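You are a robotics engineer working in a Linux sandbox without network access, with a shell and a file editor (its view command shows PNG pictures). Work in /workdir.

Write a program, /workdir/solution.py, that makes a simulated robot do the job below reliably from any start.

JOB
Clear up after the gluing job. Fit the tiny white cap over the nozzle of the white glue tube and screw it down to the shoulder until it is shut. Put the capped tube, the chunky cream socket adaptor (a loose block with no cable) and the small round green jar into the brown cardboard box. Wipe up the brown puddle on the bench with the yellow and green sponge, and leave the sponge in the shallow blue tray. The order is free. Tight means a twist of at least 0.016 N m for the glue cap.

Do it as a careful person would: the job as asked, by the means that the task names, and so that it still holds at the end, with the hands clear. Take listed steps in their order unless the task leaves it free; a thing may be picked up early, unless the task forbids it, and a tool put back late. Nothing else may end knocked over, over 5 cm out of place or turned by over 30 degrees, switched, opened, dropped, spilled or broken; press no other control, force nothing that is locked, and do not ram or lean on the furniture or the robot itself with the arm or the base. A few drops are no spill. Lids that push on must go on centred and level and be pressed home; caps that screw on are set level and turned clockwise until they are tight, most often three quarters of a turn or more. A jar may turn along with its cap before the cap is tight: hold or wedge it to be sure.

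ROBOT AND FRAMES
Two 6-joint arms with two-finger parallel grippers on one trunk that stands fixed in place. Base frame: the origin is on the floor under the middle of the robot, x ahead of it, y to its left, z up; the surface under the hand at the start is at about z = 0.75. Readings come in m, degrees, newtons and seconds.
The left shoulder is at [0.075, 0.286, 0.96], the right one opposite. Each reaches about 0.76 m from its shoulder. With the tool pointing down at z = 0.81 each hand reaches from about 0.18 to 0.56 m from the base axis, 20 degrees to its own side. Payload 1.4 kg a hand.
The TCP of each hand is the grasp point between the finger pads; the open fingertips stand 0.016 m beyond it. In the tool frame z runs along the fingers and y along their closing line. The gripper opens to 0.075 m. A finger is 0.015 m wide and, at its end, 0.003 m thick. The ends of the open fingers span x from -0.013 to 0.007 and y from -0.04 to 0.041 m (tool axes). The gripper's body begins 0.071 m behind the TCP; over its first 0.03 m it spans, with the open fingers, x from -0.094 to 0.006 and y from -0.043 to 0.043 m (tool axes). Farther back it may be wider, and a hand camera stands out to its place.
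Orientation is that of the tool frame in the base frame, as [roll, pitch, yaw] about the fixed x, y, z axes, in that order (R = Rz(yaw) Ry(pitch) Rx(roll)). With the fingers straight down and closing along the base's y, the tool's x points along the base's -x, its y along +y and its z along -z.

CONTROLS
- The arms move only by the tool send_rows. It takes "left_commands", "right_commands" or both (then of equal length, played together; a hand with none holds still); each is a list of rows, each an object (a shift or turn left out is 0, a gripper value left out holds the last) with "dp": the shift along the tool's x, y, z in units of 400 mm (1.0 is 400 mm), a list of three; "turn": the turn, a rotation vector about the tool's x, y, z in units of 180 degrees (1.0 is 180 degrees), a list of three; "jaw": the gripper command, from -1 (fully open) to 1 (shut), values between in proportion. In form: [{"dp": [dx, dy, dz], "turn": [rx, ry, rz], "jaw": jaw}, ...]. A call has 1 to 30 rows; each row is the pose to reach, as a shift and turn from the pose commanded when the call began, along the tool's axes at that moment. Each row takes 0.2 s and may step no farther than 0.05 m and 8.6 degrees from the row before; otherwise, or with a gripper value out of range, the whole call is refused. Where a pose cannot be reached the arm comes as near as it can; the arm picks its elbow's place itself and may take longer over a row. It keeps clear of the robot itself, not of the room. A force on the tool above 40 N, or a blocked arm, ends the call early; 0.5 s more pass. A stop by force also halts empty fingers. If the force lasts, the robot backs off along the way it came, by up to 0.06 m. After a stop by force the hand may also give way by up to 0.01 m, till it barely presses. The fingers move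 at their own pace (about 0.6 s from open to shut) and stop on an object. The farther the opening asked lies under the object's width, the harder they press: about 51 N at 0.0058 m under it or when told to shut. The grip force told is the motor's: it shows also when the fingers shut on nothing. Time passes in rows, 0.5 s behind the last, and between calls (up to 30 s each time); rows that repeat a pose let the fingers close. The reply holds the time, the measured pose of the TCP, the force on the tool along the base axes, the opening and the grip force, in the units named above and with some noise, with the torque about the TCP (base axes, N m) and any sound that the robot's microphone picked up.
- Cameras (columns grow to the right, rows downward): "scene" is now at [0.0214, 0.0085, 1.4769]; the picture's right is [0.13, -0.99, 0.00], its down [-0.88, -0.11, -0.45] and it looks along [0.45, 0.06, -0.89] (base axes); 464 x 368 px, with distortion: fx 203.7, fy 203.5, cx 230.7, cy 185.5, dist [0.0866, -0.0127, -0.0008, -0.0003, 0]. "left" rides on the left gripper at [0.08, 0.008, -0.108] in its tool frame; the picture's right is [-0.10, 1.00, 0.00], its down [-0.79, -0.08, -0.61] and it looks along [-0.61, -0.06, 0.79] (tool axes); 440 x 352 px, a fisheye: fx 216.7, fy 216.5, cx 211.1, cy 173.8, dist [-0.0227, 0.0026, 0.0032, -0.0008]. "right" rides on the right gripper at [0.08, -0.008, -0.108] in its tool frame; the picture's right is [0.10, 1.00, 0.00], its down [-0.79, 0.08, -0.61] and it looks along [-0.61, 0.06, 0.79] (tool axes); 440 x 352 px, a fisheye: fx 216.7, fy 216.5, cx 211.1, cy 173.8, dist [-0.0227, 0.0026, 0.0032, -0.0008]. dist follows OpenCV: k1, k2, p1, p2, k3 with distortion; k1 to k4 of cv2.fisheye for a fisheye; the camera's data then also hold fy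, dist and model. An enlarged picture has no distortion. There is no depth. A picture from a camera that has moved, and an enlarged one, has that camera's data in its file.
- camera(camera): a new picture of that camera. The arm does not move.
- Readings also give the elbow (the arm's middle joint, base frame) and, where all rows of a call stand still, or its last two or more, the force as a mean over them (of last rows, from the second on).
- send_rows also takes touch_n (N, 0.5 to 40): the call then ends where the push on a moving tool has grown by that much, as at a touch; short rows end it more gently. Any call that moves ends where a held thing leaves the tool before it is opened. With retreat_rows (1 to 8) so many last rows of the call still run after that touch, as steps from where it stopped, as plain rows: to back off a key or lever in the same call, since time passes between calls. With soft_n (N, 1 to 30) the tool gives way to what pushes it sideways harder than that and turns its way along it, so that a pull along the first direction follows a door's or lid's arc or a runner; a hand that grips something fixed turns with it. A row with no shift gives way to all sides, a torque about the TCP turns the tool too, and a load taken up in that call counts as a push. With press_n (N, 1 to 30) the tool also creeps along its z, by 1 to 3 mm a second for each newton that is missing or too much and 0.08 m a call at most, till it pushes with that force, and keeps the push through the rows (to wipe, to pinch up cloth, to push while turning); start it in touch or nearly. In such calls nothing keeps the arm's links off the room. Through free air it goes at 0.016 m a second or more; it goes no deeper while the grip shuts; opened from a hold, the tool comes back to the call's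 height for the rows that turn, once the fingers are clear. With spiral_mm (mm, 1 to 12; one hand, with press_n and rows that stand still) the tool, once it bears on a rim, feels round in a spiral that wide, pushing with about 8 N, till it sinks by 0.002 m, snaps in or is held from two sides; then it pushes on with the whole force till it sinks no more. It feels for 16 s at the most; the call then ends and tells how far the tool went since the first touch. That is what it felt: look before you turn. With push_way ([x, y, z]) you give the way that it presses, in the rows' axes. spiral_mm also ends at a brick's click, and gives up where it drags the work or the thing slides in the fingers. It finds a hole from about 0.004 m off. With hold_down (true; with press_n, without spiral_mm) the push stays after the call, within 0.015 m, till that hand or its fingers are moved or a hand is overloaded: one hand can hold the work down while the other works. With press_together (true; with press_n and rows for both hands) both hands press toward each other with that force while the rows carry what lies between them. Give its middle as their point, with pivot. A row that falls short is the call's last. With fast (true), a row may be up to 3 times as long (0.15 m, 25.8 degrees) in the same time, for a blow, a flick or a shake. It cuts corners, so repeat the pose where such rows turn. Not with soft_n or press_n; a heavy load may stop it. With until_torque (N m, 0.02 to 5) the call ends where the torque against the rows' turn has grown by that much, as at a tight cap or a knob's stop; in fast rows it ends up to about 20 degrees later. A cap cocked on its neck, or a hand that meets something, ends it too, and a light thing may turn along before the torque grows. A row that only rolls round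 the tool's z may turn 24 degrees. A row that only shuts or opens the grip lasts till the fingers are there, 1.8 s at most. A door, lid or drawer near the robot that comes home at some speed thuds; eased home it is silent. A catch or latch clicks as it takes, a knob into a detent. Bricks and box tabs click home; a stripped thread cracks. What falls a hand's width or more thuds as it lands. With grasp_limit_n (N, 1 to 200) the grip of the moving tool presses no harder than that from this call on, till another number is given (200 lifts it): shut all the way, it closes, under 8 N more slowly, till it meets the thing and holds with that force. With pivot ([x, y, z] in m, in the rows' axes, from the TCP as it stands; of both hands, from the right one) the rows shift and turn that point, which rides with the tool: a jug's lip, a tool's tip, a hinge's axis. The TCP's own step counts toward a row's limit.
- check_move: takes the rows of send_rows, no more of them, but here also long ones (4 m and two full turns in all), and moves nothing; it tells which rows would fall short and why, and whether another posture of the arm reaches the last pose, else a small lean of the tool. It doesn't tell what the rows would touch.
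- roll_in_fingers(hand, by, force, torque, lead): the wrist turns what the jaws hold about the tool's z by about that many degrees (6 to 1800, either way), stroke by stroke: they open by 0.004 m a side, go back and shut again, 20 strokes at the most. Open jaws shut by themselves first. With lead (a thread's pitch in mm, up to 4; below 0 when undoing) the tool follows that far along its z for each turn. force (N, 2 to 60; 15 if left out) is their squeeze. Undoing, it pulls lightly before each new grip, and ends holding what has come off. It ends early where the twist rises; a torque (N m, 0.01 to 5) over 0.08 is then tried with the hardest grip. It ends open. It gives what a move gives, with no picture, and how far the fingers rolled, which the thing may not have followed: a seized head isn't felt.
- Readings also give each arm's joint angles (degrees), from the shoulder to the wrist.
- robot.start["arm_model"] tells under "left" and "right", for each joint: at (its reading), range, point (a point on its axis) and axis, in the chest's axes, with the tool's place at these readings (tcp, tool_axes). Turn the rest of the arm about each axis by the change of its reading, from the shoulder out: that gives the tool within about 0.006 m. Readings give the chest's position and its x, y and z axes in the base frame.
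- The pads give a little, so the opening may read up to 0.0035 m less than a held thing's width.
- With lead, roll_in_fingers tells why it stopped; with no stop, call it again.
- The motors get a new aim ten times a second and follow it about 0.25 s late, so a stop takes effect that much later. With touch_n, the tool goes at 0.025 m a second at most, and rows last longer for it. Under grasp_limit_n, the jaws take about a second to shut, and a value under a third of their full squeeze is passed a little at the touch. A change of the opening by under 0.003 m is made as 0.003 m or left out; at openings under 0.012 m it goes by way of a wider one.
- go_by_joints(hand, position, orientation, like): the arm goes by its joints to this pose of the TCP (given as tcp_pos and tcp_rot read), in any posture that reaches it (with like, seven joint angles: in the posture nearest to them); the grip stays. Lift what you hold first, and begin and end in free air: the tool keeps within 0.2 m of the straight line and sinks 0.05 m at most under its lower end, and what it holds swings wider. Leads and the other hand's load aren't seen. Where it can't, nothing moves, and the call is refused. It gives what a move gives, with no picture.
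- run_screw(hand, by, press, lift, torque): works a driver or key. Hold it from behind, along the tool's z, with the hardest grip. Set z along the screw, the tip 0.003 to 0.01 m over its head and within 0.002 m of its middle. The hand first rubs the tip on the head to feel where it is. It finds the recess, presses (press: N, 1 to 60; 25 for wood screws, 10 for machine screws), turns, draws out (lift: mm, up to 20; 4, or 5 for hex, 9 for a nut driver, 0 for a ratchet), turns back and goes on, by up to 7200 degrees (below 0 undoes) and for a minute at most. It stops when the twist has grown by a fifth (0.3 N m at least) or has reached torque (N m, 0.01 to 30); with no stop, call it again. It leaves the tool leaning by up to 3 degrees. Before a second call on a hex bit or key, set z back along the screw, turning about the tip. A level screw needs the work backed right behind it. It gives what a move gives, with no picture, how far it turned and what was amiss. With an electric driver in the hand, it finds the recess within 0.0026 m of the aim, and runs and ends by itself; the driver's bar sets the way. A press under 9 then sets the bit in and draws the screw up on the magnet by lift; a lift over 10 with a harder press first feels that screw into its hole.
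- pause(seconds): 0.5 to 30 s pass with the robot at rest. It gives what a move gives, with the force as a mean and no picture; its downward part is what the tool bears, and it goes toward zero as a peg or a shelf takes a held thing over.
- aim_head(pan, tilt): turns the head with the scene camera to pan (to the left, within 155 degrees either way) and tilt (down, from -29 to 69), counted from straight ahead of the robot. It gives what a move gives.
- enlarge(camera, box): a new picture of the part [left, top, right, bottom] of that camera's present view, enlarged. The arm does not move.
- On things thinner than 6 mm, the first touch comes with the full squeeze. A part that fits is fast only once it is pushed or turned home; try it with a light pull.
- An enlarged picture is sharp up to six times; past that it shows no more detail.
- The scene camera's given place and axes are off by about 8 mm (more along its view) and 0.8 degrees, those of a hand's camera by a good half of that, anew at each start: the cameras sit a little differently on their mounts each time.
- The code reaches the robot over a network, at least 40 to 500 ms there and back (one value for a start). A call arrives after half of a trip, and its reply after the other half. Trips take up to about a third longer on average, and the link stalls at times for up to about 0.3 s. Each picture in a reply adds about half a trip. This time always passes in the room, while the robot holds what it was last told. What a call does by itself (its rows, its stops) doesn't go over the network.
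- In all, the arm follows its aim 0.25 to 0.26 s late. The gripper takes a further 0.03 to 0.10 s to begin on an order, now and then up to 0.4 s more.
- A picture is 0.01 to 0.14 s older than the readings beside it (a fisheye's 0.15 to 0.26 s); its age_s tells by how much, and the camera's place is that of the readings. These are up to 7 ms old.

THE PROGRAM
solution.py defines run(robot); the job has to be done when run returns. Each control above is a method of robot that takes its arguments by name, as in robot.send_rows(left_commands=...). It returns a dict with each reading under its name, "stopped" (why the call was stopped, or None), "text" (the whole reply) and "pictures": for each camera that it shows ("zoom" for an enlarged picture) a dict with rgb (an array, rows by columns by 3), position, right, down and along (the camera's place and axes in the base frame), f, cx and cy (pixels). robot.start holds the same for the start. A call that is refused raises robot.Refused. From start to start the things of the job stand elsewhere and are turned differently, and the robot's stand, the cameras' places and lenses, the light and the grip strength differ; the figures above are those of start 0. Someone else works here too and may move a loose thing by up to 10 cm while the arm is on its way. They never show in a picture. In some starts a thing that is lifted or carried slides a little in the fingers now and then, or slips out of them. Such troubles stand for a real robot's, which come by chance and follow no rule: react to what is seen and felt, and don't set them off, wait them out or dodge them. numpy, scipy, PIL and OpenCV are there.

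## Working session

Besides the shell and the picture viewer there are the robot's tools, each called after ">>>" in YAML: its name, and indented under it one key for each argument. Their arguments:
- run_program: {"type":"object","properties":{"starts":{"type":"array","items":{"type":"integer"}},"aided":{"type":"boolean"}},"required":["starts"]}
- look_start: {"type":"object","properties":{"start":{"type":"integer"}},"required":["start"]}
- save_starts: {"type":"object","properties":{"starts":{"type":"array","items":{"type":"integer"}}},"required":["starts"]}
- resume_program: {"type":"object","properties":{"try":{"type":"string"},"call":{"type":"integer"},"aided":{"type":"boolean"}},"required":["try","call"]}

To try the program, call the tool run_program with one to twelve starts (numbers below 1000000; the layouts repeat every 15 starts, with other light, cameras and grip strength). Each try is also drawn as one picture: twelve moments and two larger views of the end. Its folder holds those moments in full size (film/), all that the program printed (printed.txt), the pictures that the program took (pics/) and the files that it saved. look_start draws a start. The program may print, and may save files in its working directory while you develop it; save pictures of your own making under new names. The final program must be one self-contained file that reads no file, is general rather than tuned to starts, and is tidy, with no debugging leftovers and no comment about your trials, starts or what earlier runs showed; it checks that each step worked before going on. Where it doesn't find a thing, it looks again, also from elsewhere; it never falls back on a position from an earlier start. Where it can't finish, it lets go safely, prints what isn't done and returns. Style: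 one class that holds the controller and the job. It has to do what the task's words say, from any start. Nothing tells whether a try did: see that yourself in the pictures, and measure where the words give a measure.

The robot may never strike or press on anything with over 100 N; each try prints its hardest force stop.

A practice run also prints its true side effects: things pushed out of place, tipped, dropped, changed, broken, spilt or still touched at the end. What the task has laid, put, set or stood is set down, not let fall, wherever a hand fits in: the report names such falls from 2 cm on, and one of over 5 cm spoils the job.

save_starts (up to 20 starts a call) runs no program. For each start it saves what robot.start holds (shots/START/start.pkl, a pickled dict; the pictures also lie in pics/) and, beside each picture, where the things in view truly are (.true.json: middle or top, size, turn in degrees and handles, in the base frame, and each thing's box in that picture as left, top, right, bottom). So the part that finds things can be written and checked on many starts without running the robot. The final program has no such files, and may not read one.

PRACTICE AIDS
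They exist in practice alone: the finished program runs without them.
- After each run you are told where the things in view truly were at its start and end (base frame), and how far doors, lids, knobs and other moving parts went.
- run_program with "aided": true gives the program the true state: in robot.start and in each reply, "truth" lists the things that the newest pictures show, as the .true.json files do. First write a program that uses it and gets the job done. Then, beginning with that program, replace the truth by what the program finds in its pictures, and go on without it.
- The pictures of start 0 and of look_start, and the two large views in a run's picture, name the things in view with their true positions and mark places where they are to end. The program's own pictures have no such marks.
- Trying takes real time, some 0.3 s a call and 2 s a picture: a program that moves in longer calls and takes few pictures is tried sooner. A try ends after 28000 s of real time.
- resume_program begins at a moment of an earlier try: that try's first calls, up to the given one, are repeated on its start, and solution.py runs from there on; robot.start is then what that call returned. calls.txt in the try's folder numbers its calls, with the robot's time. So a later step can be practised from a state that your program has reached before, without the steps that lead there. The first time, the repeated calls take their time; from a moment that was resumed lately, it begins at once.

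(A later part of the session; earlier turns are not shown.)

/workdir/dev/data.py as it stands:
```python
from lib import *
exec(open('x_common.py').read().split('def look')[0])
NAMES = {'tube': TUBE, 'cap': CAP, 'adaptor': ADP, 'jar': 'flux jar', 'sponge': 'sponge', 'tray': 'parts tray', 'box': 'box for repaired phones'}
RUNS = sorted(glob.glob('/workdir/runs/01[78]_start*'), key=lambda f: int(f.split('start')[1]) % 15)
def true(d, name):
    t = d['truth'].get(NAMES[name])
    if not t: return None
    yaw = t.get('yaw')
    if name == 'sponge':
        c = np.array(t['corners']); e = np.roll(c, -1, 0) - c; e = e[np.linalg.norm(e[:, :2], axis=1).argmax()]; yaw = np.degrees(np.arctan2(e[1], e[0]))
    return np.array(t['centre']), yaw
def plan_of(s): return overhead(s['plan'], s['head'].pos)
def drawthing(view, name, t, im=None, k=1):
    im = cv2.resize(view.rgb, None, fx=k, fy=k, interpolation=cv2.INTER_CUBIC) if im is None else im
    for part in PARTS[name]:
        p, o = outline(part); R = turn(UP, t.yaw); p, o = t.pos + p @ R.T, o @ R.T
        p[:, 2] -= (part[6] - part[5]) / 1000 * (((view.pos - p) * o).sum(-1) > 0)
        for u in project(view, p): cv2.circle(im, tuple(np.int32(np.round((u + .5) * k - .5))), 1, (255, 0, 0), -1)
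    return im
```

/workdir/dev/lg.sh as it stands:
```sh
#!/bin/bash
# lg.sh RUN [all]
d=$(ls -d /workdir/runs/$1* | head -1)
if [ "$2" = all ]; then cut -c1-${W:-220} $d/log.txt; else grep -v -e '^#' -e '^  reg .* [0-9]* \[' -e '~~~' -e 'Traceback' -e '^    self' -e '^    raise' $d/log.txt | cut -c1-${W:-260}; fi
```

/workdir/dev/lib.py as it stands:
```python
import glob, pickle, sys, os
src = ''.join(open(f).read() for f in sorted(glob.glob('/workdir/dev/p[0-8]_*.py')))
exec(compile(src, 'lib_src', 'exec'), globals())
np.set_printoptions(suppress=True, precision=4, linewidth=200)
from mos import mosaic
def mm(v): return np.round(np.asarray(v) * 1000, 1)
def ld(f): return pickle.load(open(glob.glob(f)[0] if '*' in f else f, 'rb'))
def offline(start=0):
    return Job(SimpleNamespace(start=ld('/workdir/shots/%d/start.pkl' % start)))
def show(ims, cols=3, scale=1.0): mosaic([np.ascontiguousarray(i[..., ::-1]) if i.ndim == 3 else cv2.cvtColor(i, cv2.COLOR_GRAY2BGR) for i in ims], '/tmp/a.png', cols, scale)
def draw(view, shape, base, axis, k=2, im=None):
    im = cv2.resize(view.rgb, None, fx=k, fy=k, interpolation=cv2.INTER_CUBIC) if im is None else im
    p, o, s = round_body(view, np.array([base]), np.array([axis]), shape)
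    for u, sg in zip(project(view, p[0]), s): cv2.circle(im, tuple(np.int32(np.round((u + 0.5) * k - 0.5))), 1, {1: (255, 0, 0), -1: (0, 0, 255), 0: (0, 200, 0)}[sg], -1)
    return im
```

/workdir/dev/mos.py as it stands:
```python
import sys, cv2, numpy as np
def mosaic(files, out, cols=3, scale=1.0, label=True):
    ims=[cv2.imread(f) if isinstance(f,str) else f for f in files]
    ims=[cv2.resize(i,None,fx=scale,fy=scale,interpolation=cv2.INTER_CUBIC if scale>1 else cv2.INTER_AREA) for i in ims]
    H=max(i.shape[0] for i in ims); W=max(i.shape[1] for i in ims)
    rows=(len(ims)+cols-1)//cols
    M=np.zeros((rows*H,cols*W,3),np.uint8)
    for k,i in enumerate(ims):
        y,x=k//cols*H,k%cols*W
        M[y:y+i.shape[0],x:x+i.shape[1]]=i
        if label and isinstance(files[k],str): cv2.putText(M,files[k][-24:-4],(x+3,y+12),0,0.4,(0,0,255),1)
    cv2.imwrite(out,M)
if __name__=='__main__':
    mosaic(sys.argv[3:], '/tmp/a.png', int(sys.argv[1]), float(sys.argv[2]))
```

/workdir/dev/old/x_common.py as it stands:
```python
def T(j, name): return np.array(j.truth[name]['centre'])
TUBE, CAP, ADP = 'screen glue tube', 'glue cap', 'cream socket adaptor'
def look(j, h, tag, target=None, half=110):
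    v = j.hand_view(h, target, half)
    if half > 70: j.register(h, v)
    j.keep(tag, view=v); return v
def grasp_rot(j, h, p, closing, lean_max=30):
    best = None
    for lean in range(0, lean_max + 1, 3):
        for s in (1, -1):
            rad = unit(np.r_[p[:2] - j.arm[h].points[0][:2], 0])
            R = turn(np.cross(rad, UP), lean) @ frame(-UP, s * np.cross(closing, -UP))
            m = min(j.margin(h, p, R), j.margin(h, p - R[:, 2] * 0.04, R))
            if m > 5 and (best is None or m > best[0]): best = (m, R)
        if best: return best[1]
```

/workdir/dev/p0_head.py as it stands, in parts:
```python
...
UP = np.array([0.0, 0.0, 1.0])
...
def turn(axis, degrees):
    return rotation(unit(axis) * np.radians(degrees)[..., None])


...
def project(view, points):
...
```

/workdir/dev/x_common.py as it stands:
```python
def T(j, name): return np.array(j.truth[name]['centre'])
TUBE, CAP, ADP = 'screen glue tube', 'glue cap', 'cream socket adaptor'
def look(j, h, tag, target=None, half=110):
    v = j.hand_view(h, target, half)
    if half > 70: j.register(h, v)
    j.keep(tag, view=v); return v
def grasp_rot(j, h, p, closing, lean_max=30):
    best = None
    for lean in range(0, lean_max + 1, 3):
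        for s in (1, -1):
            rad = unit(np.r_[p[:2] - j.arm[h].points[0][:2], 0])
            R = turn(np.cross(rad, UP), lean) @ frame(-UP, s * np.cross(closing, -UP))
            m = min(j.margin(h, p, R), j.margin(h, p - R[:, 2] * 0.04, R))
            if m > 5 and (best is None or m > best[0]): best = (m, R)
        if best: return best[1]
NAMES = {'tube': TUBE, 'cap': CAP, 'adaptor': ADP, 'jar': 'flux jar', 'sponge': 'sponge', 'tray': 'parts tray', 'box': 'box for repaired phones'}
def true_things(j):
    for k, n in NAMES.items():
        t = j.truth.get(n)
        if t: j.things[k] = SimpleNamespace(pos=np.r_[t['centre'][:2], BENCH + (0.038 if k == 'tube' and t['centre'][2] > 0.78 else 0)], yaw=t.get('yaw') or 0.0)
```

```bash
W=200 /workdir/dev/lg.sh 027 | sed -n '1,170p'
```

```text
checkpoint 61
SURVEY #67 8s jar 517,64 -14 q0.89 spo 514,-291 90 q0.90 box 429,371 37 q0.75 tub 398,-21 240 q0.80 ada 497,-71 270 q0.57 tra 516,-294 90 q0.77 cap 496,-174 0 q0.88 wet 0 packed []
PICK left tube cost 0.0 z [ 0.  0. -1.] x [-1.  0.  0.]
  fingers left [ 0.3 -3.  -2.3] 0.89
  sight tube [0.2 0.  0. ] 0.4 q0.78
  sight tube [ 0.3 -0.2  0. ] 0.2 q0.80
  truth tube [0.402, -0.011, 0.779] yaw 60.0 tilt 82 [0.759, 0.799]
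   fit NOZZLE_BELOW q0.34 [ 2.4 -0.7 -2.5] 10.0 deg
PICK right cap cost 0.0 z [ 0.  0. -1.] x [-0.5  -0.87  0.  ]
  sight cap [ 0.5 -0.1  0. ] 0.0 q0.81
  sight cap [ 0.3 -0.   0. ] 0.0 q0.63
  truth cap [0.5, -0.17, 0.782] yaw 90.0 tilt 0 [0.773, 0.792]
   fit NOZZLE_BELOW q0.65 [-1.9  1.   6.9] 3.6 deg
   fit SHOULDER q0.93 [-0.5 -3.4  3.2] 0.0 deg
   fit NOZZLE_ABOVE q0.68 [ 0.   0.3 -1.1] 5.9 deg
   fit CAP_HELD q0.61 [-0.2 -0.6 -0.3] 1.9 deg
  STAGE 0 h 3.9 lat [ 1.3  1.3 -0. ] tilt [ 5.4  3.5 -0.2] cap [ 1.7 -0.1 29.3] nozzle [-33.6   0.6   1.3] [-0.99  0.09 -0.06] link [-0.5 -3.1  2.1]
  truth cap [0.389, -0.132, 0.909] yaw 90.0 tilt 0 [0.899, 0.918]
  truth tube [0.384, -0.127, 0.836] yaw 127.0 tilt 7 [0.784, 0.888]
   fit NOZZLE_BELOW q0.71 [ 0.  -1.   1.6] 6.1 deg
   fit NOZZLE_ABOVE q0.90 [ 1.1 -0.3 -1.1] 6.2 deg
   fit CAP_HELD q0.84 [0.2 0.1 0.1] 0.2 deg
   fit CAP_MOUTH q0.92 [-1.7  0.3  1.6] 0.6 deg
  STAGE 1 h 22.8 lat [-1.5  1.1  0.2] tilt [ 1.3 -0.3 -0.1] cap [ 1.5 -0.2 29.1] nozzle [-35.3  -0.    1.7] [-0.99  0.01 -0.14] link [ 0.6 -3.4  1. ]
  truth cap [0.389, -0.134, 0.924] yaw 90.0 tilt 6 [0.914, 0.935]
  truth tube [0.384, -0.127, 0.836] yaw 127.0 tilt 7 [0.784, 0.889]
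   fit NOZZLE_BELOW q0.77 [ 0.3 -0.5  0.4] 0.2 deg
   fit NOZZLE_ABOVE q0.68 [ 0.1  1.2 -0.6] 0.8 deg
   fit CAP_HELD q0.81 [-0.1  0.  -0.1] 0.2 deg
   fit CAP_MOUTH q0.92 [-1.6  0.4  1.7] 0.7 deg
  STAGE 2 h 15.5 lat [ 0.1 -0.8 -0.1] tilt [ 0.9 -0.8 -0.1] cap [ 1.6 -0.1 29.2] nozzle [-35.8  -0.1   2.2] [-0.99  0.01 -0.15] link [ 0.6 -2.2  0.4]
  truth cap [0.39, -0.136, 0.917] yaw 90.0 tilt 7 [0.906, 0.927]
  truth tube [0.384, -0.127, 0.836] yaw 127.0 tilt 7 [0.784, 0.889]
   fit BODY q0.76 [ 0.3 -0.4  0.5] 0.6 deg
   fit SHOULDER q0.89 [-0.2 -0.3 -0.2] 0.0 deg
   fit CAP_MOUTH q0.92 [-1.9  0.2  1.7] 1.1 deg
  STAGE 3 h 8.6 lat [-1.4 -0.2  0.1] tilt [-0.8 -0.4  0. ] cap [ 1.6 -0.1 29.2] nozzle [-36.4  -0.    2.6] [-0.99  0.02 -0.15] link [ 0.5 -2.5  0.1]
  truth cap [0.388, -0.134, 0.91] yaw 90.0 tilt 8 [0.9, 0.921]
  truth tube [0.384, -0.127, 0.837] yaw 127.0 tilt 7 [0.785, 0.889]
   fit BODY q0.80 [ 0.3 -0.4  0.7] 0.6 deg
   fit SHOULDER q0.82 [-0.5  0.6 -0.8] 0.0 deg
   fit CAP_MOUTH q0.60 [-1.9  0.   1.5] 0.3 deg
  STAGE 4 h 1.8 lat [ 0.6 -0.5 -0.1] tilt [-1.1 -0.9 -0. ] cap [ 1.6 -0.1 29.2] nozzle [-37.2  -0.    3. ] [-0.99  0.02 -0.16] link [-0.1 -1.9 -0.6]
  truth cap [0.39, -0.134, 0.904] yaw 90.0 tilt 7 [0.893, 0.914]
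  truth tube [0.384, -0.126, 0.837] yaw 127.0 tilt 7 [0.785, 0.889]
   fit BODY q0.66 [ 0.8 -0.7  0.5] 2.4 deg
   fit SHOULDER q0.74 [-1.   1.1  0.3] 0.0 deg
   fit CAP_MOUTH q0.59 [-2.9  0.8  2.9] 1.0 deg
  STAGE 5 h 1.5 lat [-0.3 -1.7 -0. ] tilt [-2.2  1.   0.2] cap [ 1.6 -0.1 29.2] nozzle [-37.9   0.2   3.9] [-0.98  0.06 -0.18] link [-1.  -0.8 -0.4]
  truth cap [0.389, -0.134, 0.902] yaw 93.0 tilt 9 [0.891, 0.912]
  truth tube [0.384, -0.127, 0.837] yaw 127.0 tilt 8 [0.785, 0.889]
  STROKE False before 0
  truth cap [0.39, -0.133, 0.899] yaw 47.0 tilt 7 [0.889, 0.91]
  truth tube [0.384, -0.126, 0.837] yaw 127.0 tilt 7 [0.784, 0.889]
   fit SHOULDER q0.75 [ 1.6 -0.9  1.2] 0.0 deg
  STROKE False before 50
  truth cap [0.388, -0.133, 0.9] yaw -26.0 tilt 7 [0.889, 0.91]
  truth tube [0.384, -0.127, 0.838] yaw 127.0 tilt 7 [0.785, 0.89]
   fit SHOULDER q0.78 [-0.9 -0.2 -0.5] 0.0 deg
  STROKE False before 124
  truth cap [0.388, -0.133, 0.9] yaw -100.0 tilt 6 [0.89, 0.911]
  truth tube [0.384, -0.127, 0.838] yaw 127.0 tilt 6 [0.786, 0.89]
   fit SHOULDER q0.84 [ 0.2  0.2 -0.3] 0.0 deg
  STROKE False before 199
  truth cap [0.388, -0.133, 0.901] yaw -172.0 tilt 6 [0.89, 0.911]
  truth tube [0.384, -0.127, 0.839] yaw 127.0 tilt 6 [0.787, 0.891]
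   fit SHOULDER q0.85 [-0.2  0.6  0.1] 0.0 deg
  STROKE False before 274
  truth cap [0.387, -0.133, 0.901] yaw 115.0 tilt 5 [0.891, 0.911]
  truth tube [0.384, -0.127, 0.84] yaw 127.0 tilt 5 [0.788, 0.892]
   fit SHOULDER q0.83 [0.2 0.2 0.1] 0.0 deg
    TEXT ['stopped in row 6 (right hand): the torque grew by the amount asked; the commanded pose is now the measured one']
  STROKE True before 349
  truth cap [0.388, -0.133, 0.901] yaw 93.0 tilt 6 [0.891, 0.912]
  truth tube [0.384, -0.127, 0.84] yaw 127.0 tilt 6 [0.788, 0.892]
   fit SHOULDER q0.79 [ 0.6 -0.2  0.6] 0.0 deg
  STROKE False before 383
  truth cap [0.387, -0.133, 0.898] yaw 92.0 tilt 7 [0.888, 0.909]
  truth tube [0.383, -0.126, 0.837] yaw 126.0 tilt 7 [0.785, 0.89]
   fit SHOULDER q0.78 [-0.5 -0.6  0.6] 0.0 deg
    TEXT ['stopped in row 6 (right hand): the torque grew by the amount asked; the commanded pose is now the measured one']
  STROKE True before 457
  truth cap [0.387, -0.133, 0.897] yaw 93.0 tilt 7 [0.886, 0.907]
  truth tube [0.382, -0.126, 0.836] yaw 126.0 tilt 7 [0.783, 0.888]
   fit SHOULDER q0.73 [0.6 0.4 0. ] 0.0 deg
    TEXT ['stopped in row 6 (right hand): the torque grew by the amount asked; the commanded pose is now the measured one']
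  STROKE True before 494
  truth cap [0.387, -0.133, 0.895] yaw 92.0 tilt 8 [0.884, 0.905]
  truth tube [0.382, -0.125, 0.834] yaw 126.0 tilt 8 [0.781, 0.886]
   fit SHOULDER q0.73 [ 0.1 -0.4  0.4] 0.0 deg
    TEXT ['stopped in row 6 (right hand): the torque grew by the amount asked; the commanded pose is now the measured one']
  STROKE True before 525
  truth cap [0.386, -0.132, 0.893] yaw 92.0 tilt 8 [0.883, 0.904]
  truth tube [0.381, -0.125, 0.832] yaw 126.0 tilt 8 [0.78, 0.885]
   fit SHOULDER q0.83 [ 0.4  0.3 -0.1] 0.0 deg
  STROKE False before 556
  truth cap [0.386, -0.133, 0.89] yaw 91.0 tilt 9 [0.88, 0.901]
  truth tube [0.38, -0.124, 0.83] yaw 126.0 tilt 9 [0.777, 0.882]
   fit SHOULDER q0.82 [-0.2 -0.3 -0.3] 0.0 deg
    TEXT ['stopped in row 11 (right hand): the torque grew by the amount asked; the commanded pose is now the measured one']
  STROKE True before 631
  truth cap [0.386, -0.133, 0.888] yaw 91.0 tilt 10 [0.877, 0.899]
  truth tube [0.379, -0.123, 0.828] yaw 126.0 tilt 11 [0.775, 0.88]
   fit SHOULDER q0.73 [ 0.1 -0.5  0.8] 0.0 deg
  STROKE False before 705
  truth cap [0.385, -0.133, 0.886] yaw 91.0 tilt 11 [0.875, 0.897]
  truth tube [0.378, -0.123, 0.826] yaw 126.0 tilt 11 [0.773, 0.878]
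   fit SHOULDER q0.64 [ 0.2 -0.3 -0.6] 0.0 deg
  STROKE False before 780
  truth cap [0.384, -0.133, 0.884] yaw 91.0 tilt 11 [0.873, 0.895]
  truth tube [0.377, -0.122, 0.824] yaw 126.0 tilt 12 [0.772, 0.877]
   fit SHOULDER q0.73 [ 0.1 -0.  -0.4] 0.0 deg
  File "solution.py", line 1250, in run
    step()
  File "solution.py", line 1202, in close_tube
  File "solution.py", line 1182, in screw_cap
RuntimeError: the cap does not get tight

PUT left tube [380.  80. 750.] 240 cost 0.8
checkpoint 287
SURVEY #290 6s jar 517,64 -4 q0.89 spo 514,-291 90 q0.90 box 429,371 37 q0.75 tub 361,97 245 q0.77 ada 497,-71 270 q0.57 tra 516,-294 90 q0.77 wet 0 packed []
  File "solution.py", line 1249, in run
RuntimeError: the cap is not found

checkpoint 292
SURVEY #295 6s jar 517,64 66 q0.89 spo 514,-291 90 q0.90 box 429,371 37 q0.75 tub 361,97 245 q0.77 ada 497,-71 270 q0.57 tra 516,-294 90 q0.77 wet 0 packed []
  File "solution.py", line 1249, in run
RuntimeError: the cap is not found
```

```bash
cd /workdir/runs/027_start0; grep -n -A200 'STAGE 4' log.txt | grep -v truth | sed -n '1,12p;48,100p' | cut -c1-150; ls m*.png | tr '\n' ' '
```

```text
94:  STAGE 4 h 1.8 lat [ 0.6 -0.5 -0.1] tilt [-1.1 -0.9 -0. ] cap [ 1.6 -0.1 29.2] nozzle [-37.2  -0.    3. ] [-0.99  0.02 -0.16] link [-0.1 -1.9 -0.6
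97-#130 200s send r 1 at [ 388.8 -138.4  917. ] F [5.2, 1.2, 0.8] w 0.0067 11.3  
98-   fit BODY q0.66 [ 0.8 -0.7  0.5] 2.4 deg
99-   fit SHOULDER q0.74 [-1.   1.1  0.3] 0.0 deg
100-   fit CAP_MOUTH q0.59 [-2.9  0.8  2.9] 1.0 deg
101-  STAGE 5 h 1.5 lat [-0.3 -1.7 -0. ] tilt [-2.2  1.   0.2] cap [ 1.6 -0.1 29.2] nozzle [-37.9   0.2   3.9] [-0.98  0.06 -0.18] link [-1.  -0.8 -0.
104-#133 202s send r 1 at [ 388.6 -137.2  914.3] F [-7.4, -4.8, -1.0] w 0.0067 11.4  
105-#134 202s send r 1 at [ 389.1 -136.9  914.3] F [3.3, 0.8, 0.7] w 0.0067 11.2  
106-#135 203s send r 1 at [ 389.1 -137.   914.3] F [2.7, 0.8, 0.2] w 0.0067 11.2  
107-#136 204s send r 1 at [ 389.1 -137.   914.3] F [2.6, 1.8, 1.3] w 0.0067 10.6  
108-#137 205s send r 1 at [ 389.1 -137.   914.3] F [2.8, 0.8, 0.6] w 0.0067 11.5  
109-#138 206s send r 1 at [ 389.1 -136.9  914.3] F [3.4, 1.7, -0.8] w 0.0067 11.1  
153-#170 262s send r 1 at [ 386.  -139.3  918.5] F [-0.3, -0.6, 0.3] w 0.0174 0.1  
154-#171 263s send r 1 at [ 387.8 -139.3  918.5] F [1.8, 0.5, 0.6] w 0.0174 0.0  
155-#172 264s send r 1 at [ 386.3 -139.1  918.3] F [0.1, 0.1, -0.6] w 0.0174 0.1  
156-#173 265s send r 3 at [ 386.5 -138.4  918.3] F [1.1, 0.3, 0.5] w 0.0054 27.4  {'grasp_limit_n': 25}
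157-#174 271s send r 11 at [ 388.  -137.2  920.1] F [4.8, 4.2, 1.6] w 0.0054 26.9  {'until_torque': 0.035}
158-  STROKE False before 274
161-#175 272s send r 3 at [ 388.5 -138.8  919.7] F [0.1, 0.9, 0.2] w 0.0184 0.0  
162-#176 275s send r 11 at [ 387.3 -137.4  920.3] F [4.3, 1.9, 0.3] w 0.0184 0.0  
163-   fit SHOULDER q0.83 [0.2 0.2 0.1] 0.0 deg
164-#178 276s send r 1 at [ 385.2 -140.6  919.9] F [-4.3, -2.6, -1.9] w 0.0184 0.0  
165-#179 277s send r 1 at [ 386.2 -139.   919.8] F [1.3, 0.2, 0.1] w 0.0184 0.0  
166-#180 280s send r 3 at [ 387.2 -138.6  919.6] F [-0.6, 0.6, -0.1] w 0.0051 28.2  {'grasp_limit_n': 25}
167-#181 283s send r 11 at [ 387.  -138.3  920.1] F [-0.4, 0.5, 0.2] w 0.0048 25.8 stopped in row 6 (right hand): the torque grew by the amount asked;
168-    TEXT ['stopped in row 6 (right hand): the torque grew by the amount asked; the commanded pose is now the measured one']
169-  STROKE True before 349
172-#182 285s send r 3 at [ 387.1 -138.4  920.1] F [0.0, 0.1, 0.8] w 0.0178 0.1  
173-#183 286s send r 5 at [ 386.6 -139.   920.8] F [4.0, 1.8, 1.5] w 0.0178 0.0  
174-   fit SHOULDER q0.79 [ 0.6 -0.2  0.6] 0.0 deg
175-#185 289s send r 3 at [ 385.9 -139.4  919.8] F [2.4, 0.0, -0.9] w 0.0048 25.3  {'grasp_limit_n': 25}
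176-#186 292s send r 11 at [ 386.7 -138.4  920.7] F [6.8, 4.8, 2.0] w 0.0042 21.4  {'until_torque': 0.035}
177-  STROKE False before 383
180-#187 294s send r 3 at [ 388.2 -140.7  920.1] F [3.4, 1.9, 1.5] w 0.0181 0.1  
181-#188 297s send r 11 at [ 386.3 -140.3  920.2] F [0.4, 0.1, -0.5] w 0.0181 0.0  
182-   fit SHOULDER q0.78 [-0.5 -0.6  0.6] 0.0 deg
183-#190 298s send r 1 at [ 385.8 -140.2  917.8] F [-2.0, -1.2, 1.0] w 0.0181 0.0  
184-#191 299s send r 1 at [ 386.4 -139.7  918.2] F [-0.5, -1.2, -0.3] w 0.0181 0.0  
185-#192 300s send r 1 at [ 385.1 -140.6  917.9] F [-1.4, -0.4, -1.0] w 0.0181 0.0  
186-#193 301s send r 1 at [ 385.6 -140.6  917.7] F [-6.2, -3.8, -1.6] w 0.0181 0.1  
187-#194 302s send r 1 at [ 385.6 -140.3  917.9] F [-2.8, -1.2, -0.7] w 0.0181 0.2  
188-#195 303s send r 1 at [ 385.6 -140.3  917.9] F [-2.8, -0.8, -1.1] w 0.0181 0.0  
189-#196 305s send r 3 at [ 386.2 -140.3  917.8] F [-1.1, -0.4, -0.1] w 0.0042 27.4  {'grasp_limit_n': 25}
190-#197 308s send r 11 at [ 385.1 -139.3  918.3] F [0.0, 0.8, 0.3] w 0.0038 26.3 stopped in row 6 (right hand): the torque grew by the amount asked; 
191-    TEXT ['stopped in row 6 (right hand): the torque grew by the amount asked; the commanded pose is now the measured one']
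192-  STROKE True before 457
195-#198 309s send r 3 at [ 384.7 -139.5  918.3] F [-3.8, -0.7, -0.3] w 0.0179 0.0  
196-#199 311s send r 5 at [ 384.6 -139.7  918.8] F [4.7, 2.3, 0.5] w 0.0179 0.0  
197-   fit SHOULDER q0.73 [0.6 0.4 0. ] 0.0 deg
198-#201 312s send r 1 at [ 384.8 -139.9  915.7] F [-5.4, -3.2, -1.2] w 0.0179 0.1  
199-#202 313s send r 1 at [ 386.3 -139.2  915.6] F [1.2, 0.7, 0.2] w 0.0179 0.1  
200-#203 314s send r 1 at [ 385.  -139.9  915.6] F [-1.5, -0.2, -1.4] w 0.0179 0.0  
201-#204 315s send r 1 at [ 387.  -138.3  915.4] F [4.9, 2.0, 1.2] w 0.0179 0.2  
202-#205 316s send r 1 at [ 384.9 -139.8  915.4] F [-1.1, -0.3, 0.0] w 0.0179 0.0  
203-#206 317s send r 1 at [ 386.6 -139.2  915.3] F [0.4, 0.3, 0.5] w 0.0179 0.0  
204-#207 319s send r 3 at [ 386.5 -139.4  915.2] F [-1.2, -0.1, 0.7] w 0.0045 27.8  {'grasp_limit_n': 25}
205-#208 322s send r 11 at [ 386.3 -139.1  915. ] F [-0.9, -0.7, 0.8] w 0.0043 26.5 stopped in row 6 (right hand): the torque grew by the amount asked
206-    TEXT ['stopped in row 6 (right hand): the torque grew by the amount asked; the commanded pose is now the measured one']
207-  STROKE True before 494
210-#209 323s send r 3 at [ 386.5 -139.4  914.9] F [-0.8, -0.1, 0.3] w 0.0182 0.0  
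211-#210 325s send r 5 at [ 386.6 -139.7  915.7] F [1.5, 1.0, 1.2] w 0.0182 0.1  
212-   fit SHOULDER q0.73 [ 0.1 -0.4  0.4] 0.0 deg
213-#212 326s send r 1 at [ 386.3 -140.   914.8] F [3.1, 1.0, 2.1] w 0.0182 0.0  
214-#213 327s send r 1 at [ 385.3 -141.3  915.3] F [-5.1, -3.0, -2.4] w 0.0182 0.1  
215-#214 328s send r 1 at [ 386.  -140.8  915.5] F [1.3, 0.9, 0.6] w 0.0182 0.0  
m086NOZ.png m105NOZ.png m105SHO.png m109NOZ.png m114NOZ.png m123BOD.png m123SHO.png m129BOD.png m129SHO.png m132BOD.png m132SHO.png m143SHO.png m152SHO.png m159SHO.png m168SHO.png m177SHO.png m184SHO.png m189SHO.png m200SHO.png m211SHO.png m222SHO.png m233SHO.png m244SHO.png m255SHO.png m266SHO.png 
```

```bash
cd /workdir/runs/027_start0; python3 ../../dev/mos.py 4 0.7 $(ls m*.png | head -16)
```

```text
(no output)
```

View /tmp/a.png

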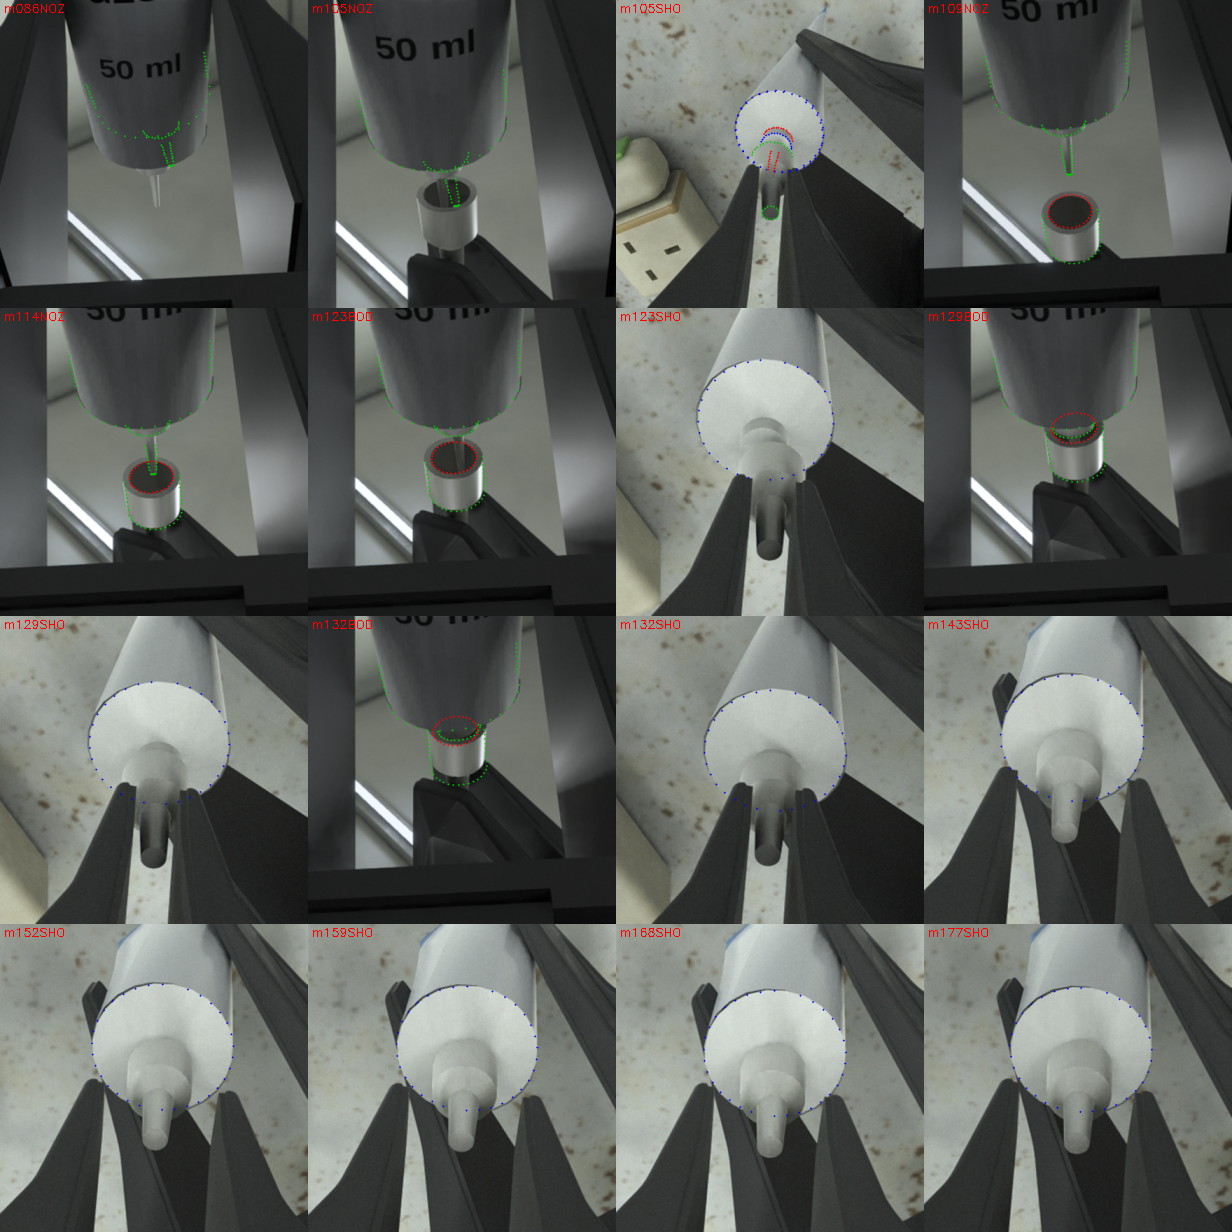

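```bash
cd /workdir/runs/027_start0; sed -n '1,42p' log.txt | cut -c1-150 | grep -v -e SURVEY -e TEXT; cd /workdir/dev; cat > t4.py <<'E'
from data import *
ims=[]
for f in sorted(glob.glob('/workdir/runs/027_start0/k0[78]*_l.pkl'))[-2:]:
    d=ld(f); v=d['view']; old=d['things']['tube']
    im=drawthing(v,'tube',old,k=2)
    for x in (0,0.03): cv2.circle(im,tuple(np.int32(2*project(v,old.pos+turn(UP,old.yaw)@(x,0,0.013)))),3,(0,255,0),-1)
    ims.append(im[200:700,200:700]); print(d['truth']['screen glue tube'])
show(ims,2,1)
E
python3 t4.py
```

```text
checkpoint 61
#62 114s send r 28 at [ 220.3 -497.5 1003.4] F [2.1, -2.7, 1.2] w 0.0432 0.1  
#63 115s send r 1 at [ 220.2 -497.3  999.3] F [-2.2, 2.5, -1.4] w 0.0432 0.1  
#64 116s go_b r 0 at [ 220.3 -496.8  999.4] F [0.6, 0.6, 0.6] w 0.0432 0.1  
PICK left tube cost 0.0 z [ 0.  0. -1.] x [-1.  0.  0.]
#68 127s send l 24 at [337.5  57.5 845.5] F [-5.8, 5.0, 0.7] w 0.075 0.1  
#69 128s send l 2 at [339.9  59.7 809.8] F [-3.3, 1.0, 1.3] w 0.0499 0.1  
#70 130s send l 3 at [339.9  59.8 809.8] F [-0.4, -0.7, 2.4] w 0.0499 0.0  
  fingers left [ 0.3 -3.  -2.3] 0.89
  reg left 144 [ 3.   6.4 -1.8] change [ 3.   6.4 -1.8] [-2.4  3.1  0.4]
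#73 135s send l 19 at [396.8 -20.3 838.4] F [-7.3, 7.0, -0.5] w 0.0499 0.1  
#74 137s send l 1 at [396.5 -20.  836. ] F [4.2, -2.7, -0.8] w 0.06 0.1  
  reg left 173 [ 1.6  7.7 -6.7] change [-2.5 -0.  -3.6] [0.7 0.3 0.1]
  sight tube [0.2 0.  0. ] 0.4 q0.78
#76 138s send l 2 at [399.5 -22.  803.4] F [3.1, -4.6, 0.9] w 0.06 0.1  
  reg left 117 [ 0.8  7.1 -6.2] change [-0.8 -0.7  0.5] [-0.1  0.   0.2]
  sight tube [ 0.3 -0.2  0. ] 0.2 q0.80
#78 141s send l 4 at [398.8 -22.2 771.8] F [-2.1, 0.6, 1.5] w 0.06 0.1  
#79 142s send l 1 at [400.2 -23.  770.5] F [0.3, -0.8, 1.6] w 0.06 0.0  
#80 142s send l 1 at [399.  -21.2 769.6] F [-5.2, 5.5, 1.6] w 0.06 0.1  
#81 143s send l 1 at [398.9 -22.2 767.5] F [-3.9, 2.5, 0.1] w 0.06 0.0  
#82 146s send l 3 at [397.8 -21.5 765.2] F [0.6, -1.1, 1.5] w 0.0315 16.3  {'grasp_limit_n': 20}
#83 148s send l 3 at [397.2 -20.7 787.1] F [4.2, -5.5, -2.7] w 0.0315 16.2  
  truth tube [0.402, -0.011, 0.779] yaw 60.0 tilt 82 [0.759, 0.799]
#84 153s send l 21 at [ 379.2 -127.   848.9] F [2.5, -1.8, 0.2] w 0.0315 16.1  
#85 154s send l 1 at [ 378.3 -127.7  844.8] F [2.3, -4.6, -5.1] w 0.0315 16.7  
   fit NOZZLE_BELOW q0.34 [ 2.4 -0.7 -2.5] 10.0 deg
PICK right cap cost 0.0 z [ 0.  0. -1.] x [-0.5  -0.87  0.  ]
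#87 159s send r 23 at [ 496.2 -172.3  843.4] F [-6.9, -2.6, -1.9] w 0.0432 0.1  
#88 161s send r 1 at [ 495.8 -172.2  844. ] F [-8.1, -3.5, 0.3] w 0.0253 0.0  
  reg right 195 [-0.3 -4.4 -0.8] change [ 0.8 -0.4 -0.2] [ 0.  -0.1  0.1]
  sight cap [ 0.5 -0.1  0. ] 0.0 q0.81
#91 163s send r 3 at [ 497.7 -174.5  800. ] F [1.2, 0.1, 1.8] w 0.0253 0.1  
  reg right 143 [-0.9 -2.6 -0.6] change [-0.6  1.8  0.2] [-0.2  0.1 -0.2]
  sight cap [ 0.3 -0.   0. ] 0.0 q0.63
#94 166s send r 3 at [ 496.8 -173.2  776.2] F [-3.8, -1.6, 1.5] w 0.0253 0.0  
#95 166s send r 1 at [ 497.7 -174.3  773.8] F [-0.9, 0.7, 1.1] w 0.0253 0.1  
#96 167s send r 1 at [ 496.2 -174.9  774.8] F [4.1, 2.3, -0.3] w 0.0253 0.0  
#97 168s send r 1 at [ 497.3 -174.   774.2] F [1.0, 1.4, 0.3] w 0.0253 0.0  
#98 171s send r 3 at [ 497.3 -173.3  774.2] F [-2.1, -0.4, -0.1] w 0.0067 11.6  {'grasp_limit_n': 15}
#99 172s send r 3 at [ 496.6 -173.3  797.5] F [-0.4, 0.1, -2.0] w 0.0067 11.0  
{'name': 'screen glue tube', 'centre': [0.403, -0.012, 0.758], 'size': [0.026, 0.039, 0.102], 'yaw': 60.0, 'tilt': 82, 'foot_top_z': [0.739, 0.778]}
{'name': 'screen glue tube', 'centre': [0.403, -0.012, 0.758], 'size': [0.026, 0.039, 0.102], 'yaw': 60.0, 'tilt': 82, 'foot_top_z': [0.739, 0.778]}
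```

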